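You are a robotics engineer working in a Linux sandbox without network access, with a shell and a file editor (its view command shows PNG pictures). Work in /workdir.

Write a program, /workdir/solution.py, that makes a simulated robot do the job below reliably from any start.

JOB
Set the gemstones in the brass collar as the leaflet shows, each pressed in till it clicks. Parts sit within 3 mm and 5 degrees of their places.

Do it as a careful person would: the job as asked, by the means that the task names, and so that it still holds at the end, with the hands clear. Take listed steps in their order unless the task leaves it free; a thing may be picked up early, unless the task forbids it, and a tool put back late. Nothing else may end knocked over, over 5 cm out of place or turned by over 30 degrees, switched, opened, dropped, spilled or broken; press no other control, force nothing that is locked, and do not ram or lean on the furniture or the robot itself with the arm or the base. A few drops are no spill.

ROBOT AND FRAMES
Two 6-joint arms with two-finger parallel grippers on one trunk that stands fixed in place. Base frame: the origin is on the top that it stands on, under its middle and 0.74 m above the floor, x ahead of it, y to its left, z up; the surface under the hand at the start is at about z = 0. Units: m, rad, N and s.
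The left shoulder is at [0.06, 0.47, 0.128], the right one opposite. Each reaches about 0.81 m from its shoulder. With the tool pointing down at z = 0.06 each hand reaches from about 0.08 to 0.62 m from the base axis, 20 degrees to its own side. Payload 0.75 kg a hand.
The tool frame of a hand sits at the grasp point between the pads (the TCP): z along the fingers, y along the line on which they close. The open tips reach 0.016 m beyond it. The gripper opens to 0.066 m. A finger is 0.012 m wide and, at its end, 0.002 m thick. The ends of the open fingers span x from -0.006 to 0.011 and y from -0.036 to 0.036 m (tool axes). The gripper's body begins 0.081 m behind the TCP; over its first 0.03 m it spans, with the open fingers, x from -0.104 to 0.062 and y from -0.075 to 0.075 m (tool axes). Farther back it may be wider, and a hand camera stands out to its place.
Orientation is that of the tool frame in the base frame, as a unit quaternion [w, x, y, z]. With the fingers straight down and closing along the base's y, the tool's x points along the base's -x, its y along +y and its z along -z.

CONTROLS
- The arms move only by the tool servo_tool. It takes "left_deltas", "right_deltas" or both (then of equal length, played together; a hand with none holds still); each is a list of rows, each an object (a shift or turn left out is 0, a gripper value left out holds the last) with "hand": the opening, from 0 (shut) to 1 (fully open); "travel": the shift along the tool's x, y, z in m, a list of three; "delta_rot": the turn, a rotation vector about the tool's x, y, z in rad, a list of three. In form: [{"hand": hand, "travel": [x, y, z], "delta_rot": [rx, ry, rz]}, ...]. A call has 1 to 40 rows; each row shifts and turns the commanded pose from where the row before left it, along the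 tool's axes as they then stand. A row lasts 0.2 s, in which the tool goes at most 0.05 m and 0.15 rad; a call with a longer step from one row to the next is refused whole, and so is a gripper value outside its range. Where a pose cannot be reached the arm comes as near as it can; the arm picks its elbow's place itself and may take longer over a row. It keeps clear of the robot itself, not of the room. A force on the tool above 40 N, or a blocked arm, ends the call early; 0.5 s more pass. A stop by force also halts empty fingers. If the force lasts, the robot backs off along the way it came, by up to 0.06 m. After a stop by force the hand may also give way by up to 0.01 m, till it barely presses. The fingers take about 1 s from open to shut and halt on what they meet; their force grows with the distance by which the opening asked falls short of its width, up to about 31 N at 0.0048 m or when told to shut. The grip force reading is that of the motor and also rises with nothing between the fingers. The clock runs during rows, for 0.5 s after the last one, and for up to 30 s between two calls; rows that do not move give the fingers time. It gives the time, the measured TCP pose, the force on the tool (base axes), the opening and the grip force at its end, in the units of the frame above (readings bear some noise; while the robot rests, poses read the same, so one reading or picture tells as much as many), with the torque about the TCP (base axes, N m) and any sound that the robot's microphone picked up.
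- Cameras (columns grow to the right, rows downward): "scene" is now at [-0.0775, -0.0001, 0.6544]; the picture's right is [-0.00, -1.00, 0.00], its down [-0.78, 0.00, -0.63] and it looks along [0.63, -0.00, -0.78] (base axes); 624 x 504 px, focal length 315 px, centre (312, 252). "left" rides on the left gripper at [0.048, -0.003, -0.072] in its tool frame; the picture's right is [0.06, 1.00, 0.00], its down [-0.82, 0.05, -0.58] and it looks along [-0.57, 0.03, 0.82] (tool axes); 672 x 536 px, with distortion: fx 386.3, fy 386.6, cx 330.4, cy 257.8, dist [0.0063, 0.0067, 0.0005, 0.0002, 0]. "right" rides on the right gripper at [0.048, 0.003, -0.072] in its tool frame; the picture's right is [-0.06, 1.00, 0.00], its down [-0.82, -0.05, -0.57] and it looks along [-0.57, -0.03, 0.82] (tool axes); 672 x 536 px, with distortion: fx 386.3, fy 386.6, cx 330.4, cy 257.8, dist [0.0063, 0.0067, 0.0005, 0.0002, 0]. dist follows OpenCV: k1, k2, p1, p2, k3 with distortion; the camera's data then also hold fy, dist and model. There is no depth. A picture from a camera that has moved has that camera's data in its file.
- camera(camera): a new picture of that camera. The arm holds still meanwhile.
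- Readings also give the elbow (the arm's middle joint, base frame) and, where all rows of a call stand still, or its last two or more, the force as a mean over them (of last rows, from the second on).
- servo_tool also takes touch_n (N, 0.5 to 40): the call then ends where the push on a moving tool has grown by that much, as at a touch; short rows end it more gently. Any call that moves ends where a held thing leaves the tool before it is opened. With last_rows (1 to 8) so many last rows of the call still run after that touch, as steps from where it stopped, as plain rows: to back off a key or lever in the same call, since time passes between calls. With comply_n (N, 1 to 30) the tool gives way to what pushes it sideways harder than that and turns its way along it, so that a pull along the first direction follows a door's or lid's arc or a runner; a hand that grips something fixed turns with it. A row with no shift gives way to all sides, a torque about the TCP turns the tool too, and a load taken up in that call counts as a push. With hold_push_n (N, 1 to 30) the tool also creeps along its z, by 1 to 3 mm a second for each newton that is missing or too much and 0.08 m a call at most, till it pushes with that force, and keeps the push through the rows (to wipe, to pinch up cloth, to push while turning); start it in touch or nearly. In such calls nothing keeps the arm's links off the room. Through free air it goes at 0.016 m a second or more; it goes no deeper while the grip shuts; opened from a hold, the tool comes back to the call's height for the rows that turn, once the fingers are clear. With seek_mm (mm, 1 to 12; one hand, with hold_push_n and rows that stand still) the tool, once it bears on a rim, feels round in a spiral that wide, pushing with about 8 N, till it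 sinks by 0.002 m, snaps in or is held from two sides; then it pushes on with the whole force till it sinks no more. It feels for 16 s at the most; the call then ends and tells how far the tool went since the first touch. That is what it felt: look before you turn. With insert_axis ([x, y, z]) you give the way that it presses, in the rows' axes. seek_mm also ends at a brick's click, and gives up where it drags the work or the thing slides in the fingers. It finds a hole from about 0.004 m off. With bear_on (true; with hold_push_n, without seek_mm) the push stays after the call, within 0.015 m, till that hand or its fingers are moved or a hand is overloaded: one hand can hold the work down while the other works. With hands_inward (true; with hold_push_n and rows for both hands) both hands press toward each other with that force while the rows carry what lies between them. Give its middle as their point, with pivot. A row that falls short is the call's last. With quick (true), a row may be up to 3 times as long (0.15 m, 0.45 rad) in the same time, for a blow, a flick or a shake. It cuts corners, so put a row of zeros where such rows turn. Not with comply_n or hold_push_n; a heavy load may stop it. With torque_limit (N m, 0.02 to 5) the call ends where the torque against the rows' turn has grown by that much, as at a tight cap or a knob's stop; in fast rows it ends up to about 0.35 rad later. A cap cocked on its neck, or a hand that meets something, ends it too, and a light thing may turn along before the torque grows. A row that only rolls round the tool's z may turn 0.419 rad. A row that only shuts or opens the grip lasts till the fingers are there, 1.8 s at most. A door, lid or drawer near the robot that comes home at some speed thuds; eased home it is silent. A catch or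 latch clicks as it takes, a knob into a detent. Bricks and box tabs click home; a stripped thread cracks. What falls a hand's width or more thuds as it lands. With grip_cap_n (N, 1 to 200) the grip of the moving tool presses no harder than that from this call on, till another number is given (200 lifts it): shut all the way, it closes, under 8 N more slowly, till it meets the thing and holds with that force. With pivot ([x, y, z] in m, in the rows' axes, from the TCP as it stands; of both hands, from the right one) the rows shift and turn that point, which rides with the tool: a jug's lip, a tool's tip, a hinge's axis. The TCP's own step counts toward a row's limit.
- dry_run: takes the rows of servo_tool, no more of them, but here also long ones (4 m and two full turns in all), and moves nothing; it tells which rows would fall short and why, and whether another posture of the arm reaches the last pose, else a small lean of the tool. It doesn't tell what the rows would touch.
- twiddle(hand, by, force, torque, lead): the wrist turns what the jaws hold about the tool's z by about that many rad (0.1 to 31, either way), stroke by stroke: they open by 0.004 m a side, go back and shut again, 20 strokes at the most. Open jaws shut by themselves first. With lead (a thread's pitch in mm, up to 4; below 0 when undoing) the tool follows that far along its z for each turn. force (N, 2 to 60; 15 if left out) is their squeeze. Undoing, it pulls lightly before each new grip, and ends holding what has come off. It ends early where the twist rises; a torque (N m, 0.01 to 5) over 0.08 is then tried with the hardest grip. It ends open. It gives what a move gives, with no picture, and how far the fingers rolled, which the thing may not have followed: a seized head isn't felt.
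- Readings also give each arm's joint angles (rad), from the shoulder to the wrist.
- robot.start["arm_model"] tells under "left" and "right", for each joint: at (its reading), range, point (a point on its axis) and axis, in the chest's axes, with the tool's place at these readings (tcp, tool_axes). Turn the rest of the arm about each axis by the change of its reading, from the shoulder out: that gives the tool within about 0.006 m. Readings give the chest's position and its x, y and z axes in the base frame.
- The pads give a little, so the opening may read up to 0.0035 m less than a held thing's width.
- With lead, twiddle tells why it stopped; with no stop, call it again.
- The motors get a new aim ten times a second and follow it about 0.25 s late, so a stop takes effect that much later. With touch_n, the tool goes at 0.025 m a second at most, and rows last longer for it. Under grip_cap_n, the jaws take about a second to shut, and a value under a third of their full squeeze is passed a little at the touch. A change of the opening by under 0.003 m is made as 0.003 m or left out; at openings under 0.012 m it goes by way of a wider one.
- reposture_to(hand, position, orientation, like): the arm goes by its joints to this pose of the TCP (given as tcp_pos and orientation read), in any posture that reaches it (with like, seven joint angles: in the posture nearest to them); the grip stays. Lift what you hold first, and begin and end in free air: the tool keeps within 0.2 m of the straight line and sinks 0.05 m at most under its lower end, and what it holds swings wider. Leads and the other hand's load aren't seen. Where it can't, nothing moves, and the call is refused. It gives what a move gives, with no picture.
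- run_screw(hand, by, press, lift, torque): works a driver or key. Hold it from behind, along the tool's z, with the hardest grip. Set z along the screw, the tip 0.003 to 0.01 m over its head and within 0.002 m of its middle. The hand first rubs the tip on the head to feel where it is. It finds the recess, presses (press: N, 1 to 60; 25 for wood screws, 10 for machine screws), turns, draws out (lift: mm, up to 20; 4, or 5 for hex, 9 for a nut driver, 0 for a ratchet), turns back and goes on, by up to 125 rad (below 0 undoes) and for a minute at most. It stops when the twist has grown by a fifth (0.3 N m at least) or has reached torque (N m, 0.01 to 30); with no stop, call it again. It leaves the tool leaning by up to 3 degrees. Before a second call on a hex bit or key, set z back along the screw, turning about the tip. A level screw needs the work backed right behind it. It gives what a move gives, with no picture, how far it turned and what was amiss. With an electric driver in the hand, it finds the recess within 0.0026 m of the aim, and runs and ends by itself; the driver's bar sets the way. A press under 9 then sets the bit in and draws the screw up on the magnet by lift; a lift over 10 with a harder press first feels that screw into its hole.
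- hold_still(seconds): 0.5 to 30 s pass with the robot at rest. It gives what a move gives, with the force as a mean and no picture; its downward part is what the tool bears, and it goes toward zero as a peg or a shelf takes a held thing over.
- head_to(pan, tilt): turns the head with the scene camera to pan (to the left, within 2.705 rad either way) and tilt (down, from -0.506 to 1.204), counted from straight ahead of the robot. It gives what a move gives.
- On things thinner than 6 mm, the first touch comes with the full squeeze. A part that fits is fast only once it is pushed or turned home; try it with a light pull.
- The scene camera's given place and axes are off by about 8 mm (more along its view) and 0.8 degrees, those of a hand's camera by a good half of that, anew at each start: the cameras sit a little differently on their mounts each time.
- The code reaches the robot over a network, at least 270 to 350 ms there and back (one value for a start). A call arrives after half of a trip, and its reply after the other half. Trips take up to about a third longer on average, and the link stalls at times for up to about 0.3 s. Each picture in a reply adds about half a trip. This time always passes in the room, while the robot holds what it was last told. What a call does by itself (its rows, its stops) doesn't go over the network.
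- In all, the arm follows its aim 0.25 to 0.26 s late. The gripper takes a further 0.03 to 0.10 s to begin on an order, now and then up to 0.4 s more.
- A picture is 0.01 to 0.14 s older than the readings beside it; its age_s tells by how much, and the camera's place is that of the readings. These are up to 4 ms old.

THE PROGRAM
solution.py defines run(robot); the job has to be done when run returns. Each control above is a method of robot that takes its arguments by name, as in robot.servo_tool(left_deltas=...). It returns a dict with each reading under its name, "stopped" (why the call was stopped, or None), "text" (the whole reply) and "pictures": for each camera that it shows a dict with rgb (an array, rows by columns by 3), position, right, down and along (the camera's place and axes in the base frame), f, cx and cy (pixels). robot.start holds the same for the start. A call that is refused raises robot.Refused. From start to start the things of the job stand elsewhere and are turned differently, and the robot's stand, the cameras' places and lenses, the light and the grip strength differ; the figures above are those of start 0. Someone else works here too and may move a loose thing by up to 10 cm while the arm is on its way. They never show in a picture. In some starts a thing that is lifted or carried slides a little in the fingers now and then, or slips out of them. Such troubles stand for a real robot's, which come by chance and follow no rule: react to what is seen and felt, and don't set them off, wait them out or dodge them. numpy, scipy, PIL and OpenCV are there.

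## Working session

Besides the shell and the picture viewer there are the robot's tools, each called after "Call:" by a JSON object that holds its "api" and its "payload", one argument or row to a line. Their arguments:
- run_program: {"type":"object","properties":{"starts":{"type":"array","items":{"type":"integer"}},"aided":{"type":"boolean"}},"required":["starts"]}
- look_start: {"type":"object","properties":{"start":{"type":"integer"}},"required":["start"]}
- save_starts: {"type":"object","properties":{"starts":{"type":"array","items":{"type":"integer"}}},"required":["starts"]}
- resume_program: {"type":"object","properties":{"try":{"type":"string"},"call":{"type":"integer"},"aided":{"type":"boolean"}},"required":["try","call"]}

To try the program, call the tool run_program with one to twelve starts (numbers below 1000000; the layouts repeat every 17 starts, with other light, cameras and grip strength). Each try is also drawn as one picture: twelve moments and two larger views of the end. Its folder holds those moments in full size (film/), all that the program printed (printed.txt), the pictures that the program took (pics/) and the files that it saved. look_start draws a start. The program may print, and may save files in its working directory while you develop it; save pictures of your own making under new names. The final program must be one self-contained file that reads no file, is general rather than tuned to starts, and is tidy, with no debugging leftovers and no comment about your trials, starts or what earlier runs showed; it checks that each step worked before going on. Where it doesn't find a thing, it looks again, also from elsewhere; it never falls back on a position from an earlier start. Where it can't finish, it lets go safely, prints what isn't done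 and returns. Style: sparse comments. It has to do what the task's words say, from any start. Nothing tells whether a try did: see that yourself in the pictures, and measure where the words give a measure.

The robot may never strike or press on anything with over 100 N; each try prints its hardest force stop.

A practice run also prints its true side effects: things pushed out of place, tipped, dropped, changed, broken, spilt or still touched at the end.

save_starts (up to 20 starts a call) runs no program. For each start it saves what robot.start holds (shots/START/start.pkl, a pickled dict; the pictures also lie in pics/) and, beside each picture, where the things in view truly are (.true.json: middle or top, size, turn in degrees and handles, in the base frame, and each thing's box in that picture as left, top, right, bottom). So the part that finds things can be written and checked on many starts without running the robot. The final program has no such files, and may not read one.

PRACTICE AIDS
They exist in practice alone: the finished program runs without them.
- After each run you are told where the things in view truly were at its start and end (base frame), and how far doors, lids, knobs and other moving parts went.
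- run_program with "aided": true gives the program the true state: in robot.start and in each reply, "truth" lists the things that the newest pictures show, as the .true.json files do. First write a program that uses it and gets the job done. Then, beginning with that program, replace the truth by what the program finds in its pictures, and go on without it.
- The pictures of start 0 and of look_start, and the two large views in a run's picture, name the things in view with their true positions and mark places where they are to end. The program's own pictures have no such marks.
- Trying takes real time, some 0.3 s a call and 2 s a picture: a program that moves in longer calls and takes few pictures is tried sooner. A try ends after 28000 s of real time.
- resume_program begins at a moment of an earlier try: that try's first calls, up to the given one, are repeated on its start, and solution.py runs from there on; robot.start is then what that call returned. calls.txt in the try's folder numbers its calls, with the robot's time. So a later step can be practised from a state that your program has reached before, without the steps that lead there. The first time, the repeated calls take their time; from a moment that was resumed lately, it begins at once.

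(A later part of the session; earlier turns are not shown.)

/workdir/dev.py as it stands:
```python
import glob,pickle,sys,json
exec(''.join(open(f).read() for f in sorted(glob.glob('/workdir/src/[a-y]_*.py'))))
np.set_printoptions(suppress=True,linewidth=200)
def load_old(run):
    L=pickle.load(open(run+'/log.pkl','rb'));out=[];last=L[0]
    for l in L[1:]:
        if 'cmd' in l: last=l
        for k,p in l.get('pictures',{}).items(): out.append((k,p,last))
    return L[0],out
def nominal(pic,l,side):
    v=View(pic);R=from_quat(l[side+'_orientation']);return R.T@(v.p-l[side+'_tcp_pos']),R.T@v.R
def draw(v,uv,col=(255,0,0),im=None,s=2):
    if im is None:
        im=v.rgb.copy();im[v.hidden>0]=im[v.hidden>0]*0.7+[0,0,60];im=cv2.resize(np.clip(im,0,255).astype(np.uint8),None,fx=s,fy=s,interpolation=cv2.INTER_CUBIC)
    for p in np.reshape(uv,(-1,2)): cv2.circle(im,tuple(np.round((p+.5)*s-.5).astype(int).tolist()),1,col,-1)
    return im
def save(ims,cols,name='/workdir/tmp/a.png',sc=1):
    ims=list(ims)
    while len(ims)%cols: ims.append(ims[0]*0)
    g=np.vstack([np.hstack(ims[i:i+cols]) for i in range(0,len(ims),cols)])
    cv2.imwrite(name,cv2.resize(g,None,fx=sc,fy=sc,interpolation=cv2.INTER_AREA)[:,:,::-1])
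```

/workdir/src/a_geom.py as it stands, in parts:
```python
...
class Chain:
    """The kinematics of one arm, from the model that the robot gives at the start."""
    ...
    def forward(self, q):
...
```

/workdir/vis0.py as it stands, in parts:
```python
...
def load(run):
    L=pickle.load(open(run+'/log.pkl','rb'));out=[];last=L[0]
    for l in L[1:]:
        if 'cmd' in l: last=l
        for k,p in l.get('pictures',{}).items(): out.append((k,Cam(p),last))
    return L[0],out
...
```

```bash
cd /workdir && sed -n '/PICK left red/,$p' runs/007_start0/notes.txt | cut -c1-220
```

```text
  32 PICK left red [238.71, 261.13, 5.0]
  33       l tip [239.65, 259.82, 63.92] lag [7, 1, -4, -4, 4, 1] F [0.3, -1.9, 6.4] w 44.0 0.0
  33    move err [0.94, -1.31, 1.92]
  34   search red score 0.99 outline 0.93 off [1.18, -1.07, -2.52]
  34   see_stone True shift [0.94, -0.86, -1.33] at [240.17, 259.7, 4.98]
  35       l tip [242.1, 259.87, 28.45] lag [0, 6, -4, -2, 0, 5] F [0.6, -1.5, 6.5] w 44.0 0.1
  35    move err [1.93, 0.17, -0.53]
  36   search red score 0.98 outline 0.92 off [0.74, -0.9, -0.64]
  36   see_stone True shift [0.36, -0.45, 0.13] at [240.34, 259.52, 4.97]
  37       l tip [239.39, 258.47, 13.82] lag [0, 3, -3, -5, 1, 8] F [2.1, -2.2, 6.5] w 44.0 0.1
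  37    move err [-0.95, -1.05, 0.35]
  38       l tip [239.06, 259.12, 12.55] lag [-1, 7, -3, 5, 4, -2] F [-1.1, 0.8, 5.1] w 44.0 0.1
  39       l tip [240.44, 258.84, 12.46] lag [0, 6, -1, 5, 1, -2] F [1.2, -1.8, 3.9] w 44.0 0.1
  39    aim True at [0.1, -0.68, 0.99]
  40       l tip [240.48, 259.13, 11.6] lag [-2, 5, -2, 7, 2, -6] F [-1.0, 0.4, 4.5] w 44.0 0.1
  40    lower True dz 0.14
  41       l tip [241.37, 259.66, 11.14] lag [-1, 5, -1, 0, -2, 2] F [-0.6, 0.5, 5.9] w 26.7 31.0
  41 PICKED [0.56, -0.0, 22.17]
  41 SETTING left 6 red
  42       l tip [240.4, 260.03, 59.49] lag [-5, 34, 15, 5, -5, -10] F [0.3, -0.6, -9.8] w 26.7 31.2
  42    move err [-0.96, 0.37, -2.51]
  43       l tip [255.64, -40.88, 59.72] lag [-3, 7, 18, -2, -10, 3] F [-7.4, 25.0, -3.8] w 26.7 31.1
  43    move err [0.23, 0.18, -2.28]
  44       l tip [255.75, -40.49, 61.08] lag [1, 34, 14, -2, -4, 5] F [-4.3, 10.5, -5.0] w 26.7 30.9
  44    move err [0.34, 0.57, -0.59]
  45   search red score 0.99 outline 0.9 off [-1.01, 0.01, -0.14]
  45   see_held [0.56, -0.0, 22.17] -> [-0.38, 0.0, 21.9]
  45   see_collar True (136, 0.86) shift [0.2, 0.2, 0.39] collar [315.26, -39.42, 17.38, 1.17]
  46       l tip [254.18, -39.33, 35.77] lag [-2, 4, 6, -2, -4, 4] F [2.0, -5.8, 4.6] w 26.7 31.2
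  46    move err [-1.08, 0.76, -1.8]
  47   search red score 0.97 outline 0.82 off [1.27, 0.24, -1.52]
  47   see_held [-0.38, 0.0, 21.9] -> [0.38, 0.29, 21.46]
  47   see_collar True (126, 0.83) shift [-0.04, 0.29, 0.1] collar [315.07, -39.39, 17.71, 0.88]
  48       l tip [254.7, -41.41, 30.55] lag [-2, 13, 7, -1, -6, 0] F [2.1, -6.5, 3.4] w 26.7 30.9
  49       l tip [254.82, -41.08, 30.24] lag [-1, 12, 9, 5, -8, -1] F [-0.7, 1.8, 1.5] w 26.7 30.9
  49    aim True at [0.04, -0.27, 0.4]
  49    lower True dz -1.6
  49    aim True at [0.04, -0.27, 0.4]
  50       l tip [254.36, -40.23, 28.97] lag [-1, 1, 11, 4, -7, 1] F [-6.0, 20.6, 1.3] w 26.7 31.1
  51       l tip [254.38, -40.43, 28.77] lag [-1, -2, 10, 4, -7, 0] F [0.2, -1.1, 7.2] w 26.7 30.6
  52       l tip [254.48, -40.53, 28.77] lag [-1, -5, 9, 4, -6, 0] F [-2.6, 4.0, 8.4] w 26.7 31.0
  52    lower False dz 1.94
  53       l tip [254.54, -40.47, 28.6] lag [-1, -10, -3, 4, 2, -1] F [-6.7, 17.8, 8.5] w 26.7 31.0
  53 force 2.0
  54       l tip [254.46, -40.34, 28.49] lag [0, -19, -6, 2, 3, 0] F [-5.6, 15.8, 12.8] w 26.7 31.3
  54 force 4.0
  55    TEXT None ['heard: snap']
  55       l tip [254.17, -40.34, 27.29] lag [0, -27, -7, 2, -1, 1] F [0.8, -1.6, 19.2] w 26.7 31.1
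  55 force 6.0
  56       l tip [254.17, -40.34, 27.09] lag [0, -36, -10, 2, -1, 1] F [4.4, -13.5, 26.3] w 26.7 31.1
  56 force 8.0
  57       l tip [254.3, -40.45, 26.17] lag [0, -45, -10, 1, -6, 3] F [0.4, -2.6, 24.4] w 26.7 30.8
  57 force 10.0
  58       l tip [254.2, -40.35, 25.77] lag [0, -55, -12, 0, -7, 3] F [1.9, -6.9, 31.3] w 26.7 31.3
  58 force 12.0
  59    TEXT stopped in row 3 (left hand): the force on the tool passed its limit at 40 N (the readings are from after the stop); the commanded pose is now the measured one ['stopped in row 3 (left hand): the force on th
  59       l tip [254.4, -40.35, 25.77] lag [0, 0, 0, 0, 0, 0] F [2.8, -7.3, 0.5] w 26.7 31.0
  60   search red score 0.96 outline 0.92 off [-0.55, -0.25, -1.87]
  60   see_held [0.38, 0.29, 21.46] -> [-0.38, 0.06, 20.04]
  61       l tip [254.5, -40.15, 25.77] lag [0, -1, 1, 0, -1, 0] F [1.9, -6.4, 0.8] w 35.7 0.1
  62       l tip [254.37, -41.04, 55.81] lag [0, 30, 8, 1, -2, 3] F [-0.3, 2.4, -8.9] w 35.7 0.1
  62    move err [-0.13, -0.89, 3.81]
  63   see_collar True (158, 0.85) shift [0.2, -0.43, 0.07] collar [315.26, -39.29, 16.4, 0.62]
  63   search red score 0.98 outline 0.88 off [-0.63, 3.12, 3.97]
  64       l tip [254.83, -42.06, 57.38] lag [1, 26, 9, 0, -5, 4] F [-1.2, 0.3, -6.8] w 0.0 24.7
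  65       l tip [255.13, -42.69, 52.5] lag [3, -13, -5, -1, 0, -6] F [2.2, -7.5, 6.3] w 0.0 24.0
  65    move err [-0.14, -2.42, 7.37]
  66       l tip [256.81, -41.7, 52.19] lag [1, -11, -8, 6, 4, -6] F [-2.9, 5.5, 1.2] w 0.0 24.3
  67       l tip [256.19, -41.53, 49.6] lag [1, -12, 3, -3, -6, -2] F [2.6, -10.2, 4.2] w 0.0 24.1
  67    aim True at [0.92, -1.26, 10.48]
  68       l tip [254.85, -38.65, 39.71] lag [1, -17, 3, -2, 2, -2] F [-5.2, 16.2, -0.7] w 0.0 24.3
  69       l tip [254.95, -38.85, 39.41] lag [1, -20, 1, -2, 2, -2] F [-4.8, 12.3, 2.2] w 0.0 24.1
  70       l tip [254.95, -38.85, 39.41] lag [1, -24, 1, -2, 2, -2] F [-2.0, 6.6, 7.3] w 0.0 24.2
  70    lower False dz 2.29
  71       l tip [254.84, -38.88, 39.42] lag [1, -34, 0, 0, 0, -3] F [-2.5, 8.9, 7.9] w 0.0 24.2
  71 force 2.0
  72       l tip [254.88, -38.86, 39.47] lag [0, -40, -11, 1, 8, -1] F [-6.2, 18.6, 11.8] w 0.0 24.4
  72 force 4.0
  73       l tip [254.88, -38.86, 39.37] lag [0, -49, -14, 1, 8, -1] F [1.7, -1.1, 20.7] w 0.0 24.0
  73 force 6.0
  74       l tip [254.83, -38.87, 39.42] lag [1, -61, -11, 0, 2, 0] F [-6.5, 16.9, 17.5] w 0.0 24.3
  74 force 8.0
  75       l tip [254.83, -38.88, 39.42] lag [1, -70, -15, 0, 2, 0] F [-1.7, 6.8, 25.2] w 0.0 23.9
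  75 force 10.0
  76       l tip [254.8, -38.87, 39.45] lag [0, -78, -22, 0, 5, 0] F [-0.5, 1.8, 30.7] w 0.0 24.5
  76 force 12.0
  77       l tip [254.81, -38.97, 39.45] lag [0, -86, -27, 0, 6, 0] F [-3.3, 9.5, 31.2] w 0.0 24.6
  77 force 14.0
  78    TEXT stopped in row 4 (left hand): the force on the tool passed its limit at 41 N (the readings are from after the stop); the commanded pose is now the measured one ['stopped in row 4 (left hand): the force on th
  78       l tip [255.53, -38.97, 39.62] lag [0, 0, 0, 0, 0, 0] F [0.6, 0.0, -0.1] w 0.0 0.1
  79       l tip [254.05, -39.1, 53.32] lag [-2, 25, 17, 0, -6, -1] F [-0.3, 5.0, -7.6] w 40.0 0.0
  79    move err [-0.45, 1.05, 1.32]
  80   see_collar True (183, 0.84) shift [0.19, -0.37, 0.11] collar [315.35, -39.16, 15.56, 0.47]
  80   search red score 0.97 outline 0.96 off [-0.7, 2.95, 3.68]
  80 SET 6 red False seat [255.35, -40.1, 21.97]
  80 PICK left blue [309.07, 223.5, 5.0]
  82       l tip [309.0, 224.92, 58.74] lag [3, 37, -7, 0, 6, -1] F [9.2, -11.7, -0.5] w 40.0 0.2
  82    move err [-0.07, 1.42, -3.26]
  83   search blue score 0.98 outline 0.94 off [2.39, -1.58, -1.3]
  83   see_stone True shift [2.15, -1.38, -0.31] at [311.24, 222.11, 4.98]
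  84       l tip [308.4, 224.13, 18.63] lag [4, 1, -4, -2, 4, 7] F [2.0, -2.7, 5.4] w 40.0 0.0
  84    move err [-2.84, 2.02, -9.05]
  85   search blue score 0.97 outline 0.97 off [0.09, -0.22, -0.39]
  85   see_stone True shift [0.01, -0.1, -0.12] at [311.27, 221.99, 4.98]
  86       l tip [310.8, 222.46, 10.16] lag [4, 5, -7, 2, 6, 0] F [1.8, -3.9, 5.1] w 40.0 0.1
  86    move err [-0.47, 0.46, -3.32]
  86    aim True at [-0.47, 0.46, -1.32]
  86    lower True dz -1.32
  87       l tip [310.99, 223.25, 9.96] lag [2, 4, -5, 2, 5, -2] F [-1.6, -1.3, 7.6] w 21.7 31.2
  87 PICKED [-1.14, -0.0, 20.97]
  87 SETTING left 8 blue
  88       l tip [310.07, 224.62, 60.51] lag [1, 35, 19, 0, -6, -2] F [-0.7, 0.0, -9.0] w 21.7 30.9
  88    move err [-0.92, 1.38, -1.49]
  89       l tip [273.34, 12.18, 60.1] lag [-1, 5, 19, -2, -6, 10] F [-3.8, 8.2, -0.2] w 21.7 31.9
  89    move err [-0.79, 0.23, -1.9]
  90       l tip [273.4, 13.64, 57.13] lag [3, 35, 4, -1, 0, 2] F [4.9, -13.8, -0.2] w 21.7 31.5
  90    move err [-0.73, 1.7, -3.34]
  91   search blue score 1.0 outline 0.96 off [-0.54, 0.08, -1.2]
  91   see_held [-1.14, -0.0, 20.97] -> [-1.83, 0.1, 20.11]
  91   see_collar True (117, 0.91) shift [-0.25, -0.32, -0.26] collar [315.58, -39.16, 15.12, 0.98]
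  92       l tip [274.49, 13.19, 35.0] lag [4, 4, 4, 0, 2, -5] F [1.5, -5.2, 5.9] w 21.7 31.2
  92    move err [-0.27, 0.66, -0.59]
  93   search blue score 1.0 outline 0.9 off [0.14, -0.05, -0.25]
  93   see_held [-1.83, 0.1, 20.11] -> [-1.8, 0.06, 20.06]
  93   see_collar True (105, 0.91) shift [0.04, -0.07, -0.25] collar [315.63, -39.22, 15.26, 1.15]
  94       l tip [275.08, 11.82, 32.99] lag [4, 6, 6, -1, 0, 2] F [1.8, -4.2, 4.8] w 21.7 31.0
  94    aim True at [0.3, -0.61, 4.28]
  95       l tip [275.31, 12.23, 31.63] lag [2, 4, 4, 2, 1, -2] F [-2.0, 2.6, 2.7] w 21.7 31.0
  96       l tip [275.66, 12.35, 31.3] lag [3, 1, 7, -1, -2, -1] F [-0.2, 0.0, 4.3] w 21.7 31.5
  97       l tip [275.82, 12.44, 30.63] lag [1, 2, 6, 2, -1, -3] F [-0.6, -0.3, 4.6] w 21.7 31.5
  97    lower True dz -0.08
  98       l tip [275.62, 12.84, 28.93] lag [1, 3, 11, -5, -7, 1] F [-4.0, 10.5, 1.1] w 21.7 31.0
  99       l tip [275.24, 13.15, 28.97] lag [1, 4, 8, -8, -2, 0] F [-4.5, 12.1, -0.2] w 21.7 31.5
 100       l tip [275.23, 13.06, 28.97] lag [1, 4, 8, -11, 3, 4] F [-2.5, 7.9, 5.2] w 21.7 31.3
 101       l tip [275.03, 12.73, 28.95] lag [-2, 5, 7, -6, 5, 2] F [-4.0, 11.4, 2.8] w 21.7 31.3
 102       l tip [274.94, 12.53, 28.95] lag [-1, 5, 6, -7, 6, 2] F [-0.7, 4.5, 6.6] w 21.7 31.3
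 102    aim True at [0.11, 0.1, 0.25]
 103       l tip [274.68, 11.14, 27.26] lag [-1, 0, 6, -3, -1, 3] F [-0.8, 4.5, 7.6] w 21.7 31.2
 104       l tip [274.79, 11.15, 26.87] lag [-2, -3, 7, -3, -2, 2] F [0.2, 2.0, 7.3] w 21.7 30.8
 105       l tip [274.79, 11.15, 26.77] lag [-2, -5, 7, -3, -2, 2] F [-5.1, 13.5, 6.1] w 21.7 30.6
 105    lower False dz 1.08
 106 push 5 [274.89, 10.85, 26.67] [-1.0, 3.9, 9.8]
 107 push 10 [275.03, 10.43, 26.56] [-1.8, 3.8, 14.4]
 108    TEXT None ['heard: snap']
 108 push 15 [275.41, 9.6, 25.54] [-0.8, 0.9, 18.9]
 109 push 20 [275.36, 9.62, 25.51] [0.4, -0.9, 23.8]
 110 push 25 [275.36, 9.57, 25.51] [-0.5, 1.5, 30.1]
 111 push 30 [275.38, 9.55, 25.5] [-2.0, 4.2, 35.7]
 113   search blue score 1.0 outline 0.96 off [0.33, -0.05, -0.38]
 113   see_held [-1.8, 0.06, 20.06] -> [-1.65, 0.03, 20.03]
 114       l tip [275.61, 9.33, 25.69] lag [1, 15, 11, -3, -2, 0] F [-1.6, 2.0, 0.4] w 31.8 0.1
 115       l tip [274.99, 10.94, 46.84] lag [1, 45, 19, 1, -3, -5] F [-1.6, 1.3, -8.2] w 31.8 0.0
 115    move err [-0.61, 1.61, -5.16]
 116   see_collar True (131, 0.92) shift [-0.59, 0.45, 0.1] collar [315.6, -39.02, 14.83, 1.02]
 116   search blue score 1.0 outline 0.86 off [1.22, -0.31, -0.05]
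 117       l tip [275.1, 11.09, 48.89] lag [0, 43, 16, 1, -1, 0] F [0.5, -0.4, -5.7] w 0.0 24.2
 118       l tip [273.85, 11.14, 40.11] lag [-1, 4, 3, 0, 2, 5] F [1.0, 0.0, 3.8] w 0.0 24.6
 118    move err [0.11, -0.04, -4.11]
 118    aim True at [0.11, -0.04, 1.89]
 119       l tip [273.99, 10.74, 38.01] lag [-1, -1, 4, 0, -2, 1] F [-2.0, 4.8, 5.7] w 0.0 23.6
 120       l tip [273.89, 10.84, 38.01] lag [-1, -5, 4, 0, -3, 1] F [2.3, -4.5, 11.2] w 0.0 24.1
 121       l tip [273.89, 10.74, 38.01] lag [-1, -8, 4, 0, -3, 1] F [-3.4, 9.1, 7.2] w 0.0 24.2
 121    lower False dz 1.79
 122       l tip [273.89, 10.79, 38.01] lag [0, -15, -2, -2, 1, 2] F [-5.7, 12.9, 9.8] w 0.0 24.0
 122 force 2.0
 123       l tip [273.89, 10.79, 37.91] lag [0, -23, -6, -2, 1, 2] F [2.5, -4.0, 20.7] w 0.0 24.3
 123 force 4.0
 124       l tip [273.9, 10.69, 37.91] lag [0, -31, -10, -3, 1, 2] F [0.5, 1.0, 22.0] w 0.0 24.1
 124 force 6.0
 125       l tip [273.82, 10.67, 37.89] lag [0, -41, -11, -3, -2, 3] F [4.0, -9.1, 32.4] w 0.0 24.2
 125 force 8.0
 126       l tip [273.82, 10.67, 37.99] lag [0, -50, -14, -3, -2, 3] F [-0.4, 3.0, 27.2] w 0.0 24.2
 126 force 10.0
 127       l tip [273.72, 10.67, 37.89] lag [0, -58, -18, -3, -2, 3] F [2.5, -3.4, 33.4] w 0.0 24.2
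 127 force 12.0
 128    TEXT stopped in row 3 (left hand): the force on the tool passed its limit at 40 N (the readings are from after the stop); the commanded pose is now the measured one ['stopped in row 3 (left hand): the force on th
 128       l tip [273.62, 10.57, 37.99] lag [0, 0, 0, 0, 0, 0] F [1.4, -4.9, 2.3] w 0.0 0.7
 129       l tip [278.25, 6.13, 61.23] lag [3, 34, 1, -3, 4, 1] F [-1.1, 2.3, -7.7] w 40.0 0.1
 129    move err [2.64, -3.2, 9.23]
 130   see_collar True (192, 0.94) shift [-0.18, 0.15, 0.04] collar [315.56, -39.0, 15.06, 1.1]
 130   search blue score 1.0 outline 0.92 off [0.93, 0.21, 0.94]
 130 SET 8 blue False seat [273.69, 11.18, 22.6]
 130 PICK left blue [169.12, 295.83, 5.0]
 132       l tip [170.71, 291.98, 66.48] lag [2, 24, -5, -2, -2, -1] F [5.2, -10.8, -0.6] w 40.0 0.1
 132    move err [1.6, -3.84, 4.48]
 133   search blue score 0.97 outline 0.93 off [0.67, -0.27, -1.16]
 133   see_stone True shift [0.5, -0.06, -0.21] at [169.71, 295.63, 4.99]
 134       l tip [170.63, 295.61, 28.03] lag [-4, -3, -7, 5, 8, -10] F [-0.4, -2.4, 6.9] w 40.0 0.0
 134    move err [0.92, -0.02, 0.34]
 135   search blue score 0.97 outline 0.9 off [0.89, -0.9, -0.44]
 135   see_stone True shift [0.48, -0.48, 0.16] at [170.01, 295.51, 4.99]
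 136       l tip [170.69, 296.15, 13.41] lag [-9, -4, -6, 5, 6, -12] F [3.4, -1.4, 6.6] w 40.0 0.2
 136    move err [0.68, 0.64, -0.08]
 137       l tip [169.42, 295.45, 12.52] lag [-3, -2, -4, -6, 8, 1] F [3.1, -3.4, 6.3] w 40.0 0.1
 138       l tip [170.1, 295.21, 12.43] lag [-1, -5, -1, 0, 4, 0] F [1.1, -1.7, 6.7] w 40.0 0.1
 138    aim True at [0.09, -0.3, 0.95]
 139       l tip [169.99, 295.16, 11.31] lag [1, -7, 2, -1, -3, 4] F [0.2, -1.9, 7.0] w 40.0 0.1
 139    lower True dz -0.17
 140       l tip [169.44, 296.6, 10.39] lag [-1, -3, 3, -1, 2, 0] F [1.2, -0.9, 6.4] w 21.5 31.4
 140 PICKED [-1.23, -0.0, 21.4]
 141       l tip [166.91, 298.28, 61.2] lag [-3, 20, 16, 3, -3, -7] F [-0.6, -1.6, -11.4] w 21.5 31.3
 141    move err [-2.53, 1.67, -0.8]
 142       l tip [325.67, -17.15, 53.65] lag [-4, 4, 22, 3, -9, -3] F [-12.1, 23.7, -2.8] w 21.5 31.1
 142    move err [-2.15, 0.46, -8.35]
 143       l tip [327.03, -17.86, 58.1] lag [2, 34, 7, 2, 3, 0] F [-4.3, 8.8, -4.5] w 21.5 31.2
 143    move err [-0.79, -0.25, -2.8]
 144   search blue score 0.99 outline 0.97 off [-1.43, 0.02, 0.3]
 144   see_held [-1.23, -0.0, 21.4] -> [-2.48, 0.01, 21.38]
 144   see_collar True (180, 0.88) shift [-0.67, 0.61, -0.58] collar [315.74, -39.24, 14.95, 1.16]
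 145       l tip [327.29, -15.64, 36.08] lag [2, 34, -4, -3, 7, 3] F [8.5, -17.1, 2.0] w 21.5 31.0
 145    move err [-0.04, 1.13, -2.47]
 146   search blue score 0.99 outline 0.97 off [0.04, -0.03, -0.14]
 146   see_held [-2.48, 0.01, 21.38] -> [-2.5, -0.01, 21.34]
 146   see_collar True (149, 0.85) shift [0.01, 0.01, -0.0] collar [315.92, -39.42, 14.72, 1.25]
 147       l tip [327.3, -14.9, 27.35] lag [1, 0, 4, -3, -4, 3] F [0.8, -2.4, 8.7] w 21.5 30.7
 147    lower True dz -1.27
 148       l tip [326.73, -14.45, 23.92] lag [1, 6, 4, -1, -4, 3] F [-2.4, 3.7, 2.2] w 34.5 0.0
 148 PICK right blue [328.48, -17.02, 21.98]
 149       l tip [325.86, -13.48, 52.88] lag [2, 55, 0, -2, 7, -1] F [-2.9, 5.8, -6.8] w 34.5 0.1
 149    move err [-0.87, 0.98, -9.12]
 150       l tip [250.6, 299.73, 125.44] lag [1, 24, -2, -2, -3, 1] F [8.4, -10.4, 0.7] w 34.5 0.0
 150    move err [0.6, -0.27, 5.44]
 151       r tip [328.47, -15.83, 62.78] lag [0, 3, 23, -4, -13, 9] F [-10.9, -18.4, -3.0] w 39.0 0.0
 151    move err [-0.0, 1.19, -4.19]
 152   see_collar True (148, 0.81) shift [-1.6, 0.25, -0.25] collar [315.19, -39.39, 11.95, 1.22]
 152   search blue score 1.0 outline 1.0 off [-1.02, 2.11, -0.17]
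 152   see_stone True shift [-1.03, 2.09, -0.12] at [327.45, -14.95, 21.87]
 153       r tip [326.07, -15.04, 41.33] lag [5, 10, -5, -4, 6, 3] F [1.1, 2.6, 5.2] w 39.0 0.1
 153    move err [-1.38, -0.09, -3.25]
 154   see_collar True (121, 0.76) shift [-0.24, -0.07, -0.1] collar [315.17, -39.37, 11.68, 1.19]
 154   search blue score 1.0 outline 1.0 off [0.29, 0.14, 0.38]
 154   see_stone True shift [0.14, 0.05, 0.32] at [327.31, -14.93, 21.98]
 155       r tip [326.75, -16.34, 27.9] lag [4, 3, 12, -3, -7, -3] F [3.1, 7.1, 3.8] w 39.0 0.0
 155    move err [-0.56, -1.41, -2.58]
 156       r tip [327.02, -16.78, 24.8] lag [3, 9, 11, -3, 1, -2] F [-10.8, -17.8, -2.2] w 39.0 0.0
 157       r tip [327.0, -15.51, 24.81] lag [3, 11, 9, -4, 3, 0] F [-3.6, -5.6, 1.4] w 39.0 0.0
 157    aim True at [-0.31, -0.58, -3.68]
 157    lower True dz -3.68
 158       r tip [327.51, -14.2, 24.63] lag [2, 11, 10, -1, -4, -4] F [1.3, 3.2, 4.8] w 21.7 31.1
 158 PICKED [0.74, -0.0, 18.64]
 158 SETTING right 4 blue
 159       r tip [326.22, -17.04, 52.14] lag [2, 35, 37, -3, -17, 0] F [-1.6, -2.1, -7.2] w 21.7 30.9
 159    move err [-1.28, -2.83, -9.86]
 160       r tip [275.66, -89.18, 60.74] lag [-2, 41, -2, -2, 6, 8] F [8.4, 13.9, 0.2] w 21.7 31.2
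 160    move err [1.48, 0.92, -1.26]
 161       r tip [273.86, -89.29, 57.85] lag [-2, 39, 1, -1, 1, 6] F [7.9, 13.0, 0.1] w 21.7 30.9
 161    move err [-0.32, 0.81, -0.28]
 162   search blue score 0.99 outline 0.99 off [0.18, -0.1, -0.38]
 162   see_held [0.74, -0.0, 18.64] -> [0.77, -0.1, 18.55]
 162   see_collar True (124, 0.89) shift [0.36, 0.38, 0.8] collar [315.24, -39.2, 11.19, 1.02]
 163       r tip [273.75, -89.79, 34.52] lag [-2, 2, 3, 1, 0, -6] F [0.0, 1.7, 3.9] w 21.7 31.3
 163    move err [-0.39, 0.15, 0.45]
 164   search blue score 0.99 outline 0.9 off [0.25, 0.05, -0.4]
 164   see_held [0.77, -0.1, 18.55] -> [0.84, -0.06, 18.48]
 164   see_collar True (107, 0.89) shift [0.0, -0.31, 0.12] collar [314.92, -39.4, 10.45, 0.84]
 165       r tip [274.15, -89.53, 32.28] lag [-1, 7, 3, -1, 3, -5] F [2.2, 2.7, 4.7] w 21.7 30.6
 166       r tip [274.26, -89.1, 31.79] lag [-1, 8, 4, -1, 2, -4] F [0.7, 0.4, 2.3] w 21.7 31.0
 166    aim True at [0.51, 0.94, 4.97]
 167       r tip [274.13, -89.38, 27.58] lag [-1, 7, 5, -1, -2, -4] F [-2.9, -4.8, 2.4] w 21.7 31.4
 167    lower True dz -1.24
 168       r tip [273.49, -90.69, 27.35] lag [-1, 8, 4, -2, -7, -4] F [1.8, 1.9, 1.4] w 21.7 31.1
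 169       r tip [273.51, -91.0, 27.15] lag [0, 7, 5, -4, 3, -2] F [-2.8, -5.9, 0.9] w 21.7 30.7
 170       r tip [273.83, -90.24, 26.97] lag [0, 7, 6, -5, 3, -2] F [1.1, 2.3, 3.6] w 21.7 30.7
 170    aim True at [0.07, -0.22, 0.16]
 171       r tip [273.6, -90.04, 25.67] lag [-1, 2, 7, -3, 0, -2] F [-1.5, -5.0, 2.9] w 21.7 31.1
 172       r tip [273.6, -90.04, 25.67] lag [-1, -2, 7, -3, 0, -2] F [-1.0, -2.7, 6.2] w 21.7 31.3
 173       r tip [273.6, -90.04, 25.57] lag [-1, -7, 7, -3, 0, -2] F [-2.3, -5.6, 8.4] w 21.7 30.4
 173    lower False dz 1.75
 174   search blue score 0.99 outline 0.85 off [0.37, -0.0, -0.34]
 174   see_held [0.84, -0.06, 18.48] -> [1.04, -0.08, 18.46]
 175       r tip [274.03, -89.71, 25.58] lag [0, -6, 7, -5, -2, -2] F [-1.1, -5.5, 7.3] w 30.7 0.2
 176       r tip [275.27, -86.55, 56.45] lag [1, 35, 22, -4, -7, 2] F [-0.7, -0.6, -7.7] w 30.7 0.1
 176    move err [1.24, 3.16, 4.45]
 177   see_collar True (145, 0.84) shift [0.21, 0.56, 0.07] collar [315.22, -39.27, 11.03, 0.78]
 177   search blue score 1.0 outline 0.9 off [0.72, -1.39, 2.57]
 178       r tip [276.52, -84.8, 58.29] lag [0, 33, 19, -4, -8, -1] F [3.5, 5.1, -3.7] w 0.0 24.3
 179       r tip [275.02, -90.18, 40.82] lag [4, 3, 2, -5, -1, -1] F [1.3, 3.2, 5.8] w 0.0 24.0
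 179    move err [0.36, 0.34, -3.16]
 179    aim True at [0.36, 0.34, 2.84]
 180       r tip [274.5, -91.15, 39.0] lag [4, -7, 5, -5, -3, 2] F [-4.8, -7.7, 5.9] w 0.0 23.8
 181       r tip [274.69, -90.91, 38.91] lag [3, -14, 6, -3, -5, 0] F [0.7, 0.2, 13.8] w 0.0 23.9
 182       r tip [274.9, -90.81, 38.81] lag [2, -20, 5, -3, -5, 0] F [-2.5, -4.3, 12.0] w 0.0 23.8
 182    lower False dz 2.83
 183    TEXT None ['heard: snap']
 183       r tip [274.86, -90.89, 38.08] lag [3, -23, -3, -4, 1, -1] F [-4.3, -4.2, 16.2] w 0.0 24.4
 183 force 2.0
 184       r tip [274.96, -90.88, 38.08] lag [2, -30, -7, -4, 2, -2] F [-1.9, -3.3, 22.7] w 0.0 23.6
 184 force 4.0
 185       r tip [274.96, -90.95, 38.08] lag [1, -39, -8, -2, -1, -4] F [1.2, 3.6, 30.2] w 0.0 24.0
 185 force 6.0
 186       r tip [274.96, -90.95, 38.08] lag [1, -46, -11, -2, -1, -4] F [1.8, 4.3, 35.4] w 0.0 24.1
 186 force 8.0
 187       r tip [274.98, -90.96, 38.19] lag [2, -54, -14, -4, 0, -2] F [-2.6, -4.0, 33.7] w 0.0 24.3
 187 force 10.0
 188    TEXT stopped in row 4 (right hand): the force on the tool passed its limit at 46 N (the readings are from after the stop); the commanded pose is now the measured one ['stopped in row 4 (right hand): the force on 
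 188       r tip [275.06, -90.75, 37.98] lag [0, 0, 0, 0, 0, 0] F [-0.4, -2.8, -1.6] w 0.0 0.0
 189       r tip [277.27, -84.49, 62.79] lag [-2, 23, 7, -3, -5, 1] F [0.2, -0.5, -7.8] w 40.0 0.1
 189    move err [3.24, 5.22, 10.79]
 190   see_collar True (170, 0.83) shift [0.2, 0.29, 0.13] collar [315.33, -39.21, 11.15, 0.69]
 190   search blue score 1.0 outline 0.89 off [0.09, -0.8, -0.05]
 190 SET 4 blue False seat [274.79, -90.47, 22.19]
```

```bash
cd /workdir && cat > an7.py <<'E'
from dev import *
rows=[]
for run in sys.argv[1:]:
    st,LOG,PLAY=pickle.load(open(run+'/log.pkl','rb'))
    C={s:Chain(st,s) for s in ('left','right')};ok={'left':True,'right':True};P={p[0]:p for p in PLAY}
    for n,(name,kw,r) in enumerate(LOG,1):
        if name=='reposture_to': ok[kw['hand']]=True
        if name=='servo_tool':
            side='left' if 'left_deltas' in kw else 'right'
            if r.get('stopped') or 'hold_push_n' in kw: ok[side]=False
            if n in P and ok[side]:
                _,side,q0,c0,q,c=P[n];p,R,J=C[side].forward(q)
                rows.append((side,n,q0,c0,q,c,p,J,len(kw[side+'_deltas']),r[side+'_force']))
pickle.dump(rows,open('tmp/rows.pkl','wb'))
for side,n,q0,c0,q,c,p,J,k,F in rows:
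    if np.abs(q-q0)[1:3].max()>0.02: print(side[0],n,k,'reach %.2f z %.3f'%(-J[2,1],p[2]),'dq',((q-q0)*1000).round().astype(int)[[1,2,4]],'lag',((q-c)*1000).round().astype(int)[[1,2,4]],'sum',round((q-c)[[1,2,4]].sum()*1000),'cart',((p-C[side].forward(c)[0])*1000).round(1),F)
E
python3 an7.py runs/006_start0 runs/007_start0
```

```text
l 2 13 reach 0.26 z 0.141 dq [-430  773 -372] lag [27 -3  5] sum 29 cart [ 0.  -0.4 -6.2] [8.4, -9.0, 2.7]
r 4 21 reach 0.43 z 0.186 dq [ -27  164 -155] lag [36  1  3] sum 40 cart [  1.7   0.9 -15.4] [7.1, 13.2, 3.1]
r 6 6 reach 0.44 z 0.115 dq [ 124   56 -146] lag [1 4 1] sum 6 cart [-2.  -0.1 -1.6] [1.4, 2.3, 5.2]
r 10 15 reach 0.44 z 0.094 dq [ 41  15 -52] lag [7 2 1] sum 10 cart [ 1.2 -1.9 -3.6] [-2.6, -6.2, 0.2]
r 12 37 reach 0.48 z 0.107 dq [ 117 -232  105] lag [ 8 12 -2] sum 17 cart [-2.7 -1.3 -7.1] [-9.5, -10.1, -1.8]
r 14 16 reach 0.20 z 0.191 dq [-1013   911    80] lag [19 -3 -3] sum 12 cart [ 1.6  2.  -2.8] [6.3, 7.4, 3.2]
r 16 7 reach 0.27 z 0.187 dq [ 250 -186  -46] lag [ 0 17 -1] sum 16 cart [-1.5 -3.7 -5. ] [-4.3, -8.2, -3.6]
r 18 12 reach 0.25 z 0.136 dq [ -12  187 -160] lag [ 6 -4  6] sum 8 cart [-0.2  0.1 -0.4] [0.5, 2.1, 6.5]
l 19 12 reach 0.42 z 0.186 dq [ 512 -752  254] lag [ 1 20 -6] sum 15 cart [ 0.   3.4 -6.4] [-7.9, 13.9, -7.1]
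l 21 7 reach 0.52 z 0.114 dq [ 376 -355  -37] lag [9 9 0] sum 19 cart [-1.5  1.6 -7.7] [-11.3, 19.5, -4.7]
l 25 15 reach 0.53 z 0.096 dq [ 27  -8 -38] lag [8 9 5] sum 22 cart [ 0.6  4.  -6.8] [-4.0, 12.9, -0.3]
l 27 37 reach 0.55 z 0.104 dq [ 130 -260  137] lag [ 3 21 -6] sum 18 cart [-2.8  1.8 -8.2] [-14.2, 22.7, -5.1]
l 29 20 reach 0.21 z 0.191 dq [-1287  1373  -115] lag [15  1 -2] sum 15 cart [ 0.1 -1.4 -3.6] [6.9, -9.0, 3.8]
l 31 7 reach 0.28 z 0.190 dq [ 259 -201  -51] lag [-2 13  3] sum 14 cart [-0.6  4.5 -3.5] [-4.7, 10.2, -3.9]
l 33 10 reach 0.28 z 0.081 dq [ 134  254 -377] lag [-3 -7 11] sum 1 cart [-0.7 -1.   2.6] [0.6, -1.7, 6.2]
l 35 7 reach 0.28 z 0.043 dq [  84   59 -141] lag [ 0 -4  4] sum 0 cart [ 0.1 -1.   0.9] [0.6, -1.8, 6.6]
l 37 3 reach 0.28 z 0.025 dq [ 42  26 -69] lag [-4 -1  1] sum -3 cart [ 0.5 -0.2  1.2] [1.5, -1.8, 6.7]
l 42 3 reach 0.28 z 0.074 dq [-114  -84  208] lag [33 14 -4] sum 42 cart [ -3.    4.7 -13. ] [0.0, 0.3, -9.6]
l 43 16 reach 0.55 z 0.070 dq [  886 -1340   461] lag [11  7  2] sum 20 cart [ 0.1  2.8 -8.2] [-8.8, 24.3, -3.4]
l 46 4 reach 0.55 z 0.044 dq [ -1  88 -98] lag [ 3  7 -4] sum 6 cart [-1.6  0.6 -3.9] [1.5, -5.3, 4.6]
l 63 14 reach 0.36 z 0.074 dq [-638 1019 -367] lag [35 -2  2] sum 36 cart [ -0.8   1.3 -12.2] [10.2, -11.0, -1.5]
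l 65 6 reach 0.36 z 0.043 dq [  56   43 -103] lag [ 1 -4  4] sum 2 cart [1.6 1.1 0.6] [2.7, -2.8, 5.6]
l 67 4 reach 0.36 z 0.025 dq [ 36  23 -56] lag [ 0 -2  3] sum 1 cart [1.  0.9 0.4] [3.0, -2.0, 5.2]
l 70 3 reach 0.36 z 0.077 dq [-102  -83  187] lag [35 14 -3] sum 46 cart [ -3.9   4.  -16.5] [0.1, 1.7, -8.8]
l 71 19 reach 0.51 z 0.073 dq [ 478 -730  249] lag [ 2 19 -4] sum 17 cart [-0.9  4.4 -6.5] [-7.5, 18.9, -3.1]
l 74 4 reach 0.51 z 0.041 dq [ 27  61 -90] lag [4 1 0] sum 5 cart [-0.8  0.4 -2.3] [1.3, -4.3, 5.1]
l 2 13 reach 0.26 z 0.141 dq [-435  778 -373] lag [22  1  4] sum 27 cart [-1.4 -0.4 -6.2] [8.3, -9.0, 2.8]
r 4 21 reach 0.43 z 0.187 dq [ -29  163 -157] lag [34  0  1] sum 36 cart [  1.7   1.3 -14.6] [8.5, 13.8, 4.1]
r 6 6 reach 0.44 z 0.116 dq [ 126   53 -139] lag [1 1 3] sum 5 cart [-1.3 -0.2 -0.8] [1.7, 3.4, 5.6]
r 8 15 reach 0.44 z 0.117 dq [-15  22  -9] lag [34  4 -1] sum 36 cart [  0.8  -1.5 -16. ] [8.0, 10.6, 0.6]
r 10 15 reach 0.44 z 0.096 dq [ 39  14 -40] lag [4 3 5] sum 12 cart [ 1.1 -2.9 -2.6] [-1.0, -4.2, 2.3]
r 12 37 reach 0.48 z 0.107 dq [ 118 -230   99] lag [ 5 13 -1] sum 17 cart [-2.9 -1.8 -6.2] [-12.1, -13.7, -3.8]
r 14 16 reach 0.20 z 0.192 dq [-1009   903    88] lag [21 -9  6] sum 18 cart [ 1.5  1.6 -1.5] [6.3, 7.3, 3.7]
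r 16 7 reach 0.27 z 0.188 dq [ 243 -178  -60] lag [-5 19 -2] sum 12 cart [-2.  -4.2 -4.3] [-4.9, -8.4, -5.1]
r 18 12 reach 0.25 z 0.135 dq [ -12  193 -159] lag [-2  0  2] sum 0 cart [-0.5 -0.2  0.5] [-0.7, 2.4, 5.5]
l 19 12 reach 0.42 z 0.186 dq [ 516 -757  254] lag [ 0 19 -7] sum 13 cart [ 0.   3.2 -6. ] [-7.4, 13.9, -6.5]
l 21 7 reach 0.52 z 0.114 dq [ 380 -358  -33] lag [10  9 -1] sum 19 cart [-1.7  1.4 -8.3] [-11.6, 19.5, -4.3]
l 25 15 reach 0.53 z 0.098 dq [ 22  -6 -38] lag [6 8 2] sum 16 cart [ 0.3  2.9 -5.6] [-2.8, 8.2, 0.4]
l 27 37 reach 0.55 z 0.103 dq [ 137 -263  139] lag [ 4 21 -7] sum 19 cart [-3.1  1.3 -8.9] [-14.1, 22.5, -5.6]
l 29 20 reach 0.21 z 0.190 dq [-1286  1378  -119] lag [19  2 -4] sum 17 cart [ 0.5 -1.8 -4.6] [7.2, -8.3, 3.1]
l 31 7 reach 0.28 z 0.188 dq [ 256 -198  -49] lag [ 2 14  1] sum 17 cart [ 0.   4.2 -5. ] [-4.4, 9.6, -4.6]
l 33 10 reach 0.28 z 0.080 dq [ 134  251 -381] lag [ 1 -4  4] sum 2 cart [-0.8 -1.4  0.6] [0.3, -1.9, 6.4]
l 35 6 reach 0.28 z 0.043 dq [  83   56 -134] lag [ 6 -4  0] sum 2 cart [ 0.9 -0.8 -0.5] [0.6, -1.5, 6.5]
l 37 3 reach 0.28 z 0.029 dq [ 35  21 -55] lag [ 3 -3  1] sum 0 cart [ 1.2 -0.3 -0. ] [2.1, -2.2, 6.5]
l 42 3 reach 0.28 z 0.074 dq [-105  -79  194] lag [34 15 -5] sum 44 cart [ -3.3   5.  -13.8] [0.3, -0.6, -9.8]
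l 43 16 reach 0.55 z 0.074 dq [  877 -1336   454] lag [  7  18 -10] sum 15 cart [ 1.1  3.1 -9.3] [-7.4, 25.0, -3.8]
l 46 4 reach 0.55 z 0.050 dq [  6  74 -84] lag [ 4  6 -4] sum 6 cart [ 0.9  1.4 -4. ] [2.0, -5.8, 4.6]
l 82 14 reach 0.36 z 0.074 dq [-666 1053 -399] lag [37 -7  6] sum 36 cart [ -1.2  -0.3 -11.4] [9.2, -11.7, -0.5]
l 84 6 reach 0.36 z 0.033 dq [  82   45 -114] lag [ 1 -4  4] sum 2 cart [-0.5 -1.1  0.5] [2.0, -2.7, 5.4]
l 88 3 reach 0.36 z 0.075 dq [-95 -67 167] lag [35 19 -6] sum 48 cart [ -5.2   4.5 -17.9] [-0.7, 0.0, -9.0]
l 89 19 reach 0.51 z 0.074 dq [ 472 -736  253] lag [ 5 19 -6] sum 18 cart [-0.9  4.2 -8.1] [-3.8, 8.2, -0.2]
l 92 3 reach 0.51 z 0.049 dq [ 22  38 -64] lag [4 4 2] sum 9 cart [-2.4  0.7 -2.9] [1.5, -5.2, 5.9]
l 115 4 reach 0.51 z 0.061 dq [-19 -41  73] lag [45 19 -3] sum 62 cart [ -3.4   6.2 -29. ] [-1.6, 1.3, -8.2]
l 132 17 reach 0.22 z 0.082 dq [-970 1261 -299] lag [24 -5 -2] sum 16 cart [ 0.5 -1.1 -3.6] [5.2, -10.8, -0.6]
l 134 7 reach 0.21 z 0.043 dq [ 105   69 -146] lag [-3 -7  8] sum -3 cart [ 1.1 -1.2  2.4] [-0.4, -2.4, 6.9]
l 136 3 reach 0.21 z 0.028 dq [ 42  26 -70] lag [-4 -6  6] sum -4 cart [ 1.8 -0.5  2.1] [3.4, -1.4, 6.6]
l 141 3 reach 0.21 z 0.076 dq [-148  -85  234] lag [20 16 -3] sum 33 cart [-3.   5.1 -8.5] [-0.6, -1.6, -11.4]
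l 142 20 reach 0.56 z 0.068 dq [ 1194 -1663   482] lag [ 4 22 -9] sum 17 cart [ 0.2  3.7 -8.8] [-12.1, 23.7, -2.8]
l 145 3 reach 0.56 z 0.050 dq [ -2  76 -79] lag [34 -4  7] sum 36 cart [ -1.6   2.  -17.8] [8.5, -17.1, 2.0]
l 149 3 reach 0.56 z 0.067 dq [   2 -100  120] lag [55  0  7] sum 62 cart [ -2.5   3.1 -31. ] [-2.9, 5.8, -6.8]
l 150 19 reach 0.26 z 0.141 dq [-1149  1405  -327] lag [24 -2 -3] sum 19 cart [ 1.2 -0.9 -5.6] [8.4, -10.4, 0.7]
r 151 16 reach 0.52 z 0.078 dq [  960 -1136   168] lag [  3  23 -13] sum 13 cart [-0.7 -3.3 -8.3] [-10.9, -18.4, -3.0]
r 153 3 reach 0.52 z 0.057 dq [ 27  23 -40] lag [10 -5  6] sum 11 cart [-1.9  0.4 -3.5] [1.1, 2.6, 5.2]
r 155 3 reach 0.52 z 0.044 dq [  1  42 -54] lag [ 3 12 -7] sum 8 cart [-2.1 -1.  -5.1] [3.1, 7.1, 3.8]
r 159 3 reach 0.52 z 0.068 dq [-23 -53  92] lag [ 35  37 -17] sum 55 cart [ -4.2  -5.9 -29.4] [-1.6, -2.1, -7.2]
r 160 16 reach 0.43 z 0.077 dq [-329  527 -210] lag [41 -2  6] sum 44 cart [  0.1  -2.6 -17.1] [8.4, 13.9, 0.2]
r 163 4 reach 0.43 z 0.050 dq [ 30  40 -68] lag [2 3 0] sum 5 cart [-0.1 -1.3 -1.7] [0.0, 1.7, 3.9]
r 176 4 reach 0.44 z 0.072 dq [-41 -48  77] lag [35 22 -7] sum 50 cart [ -2.9  -6.2 -21.5] [-0.7, -0.6, -7.7]
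r 179 3 reach 0.43 z 0.056 dq [ 20  32 -32] lag [ 3  2 -1] sum 3 cart [-0.8 -0.1 -1.7] [1.3, 3.2, 5.8]
```

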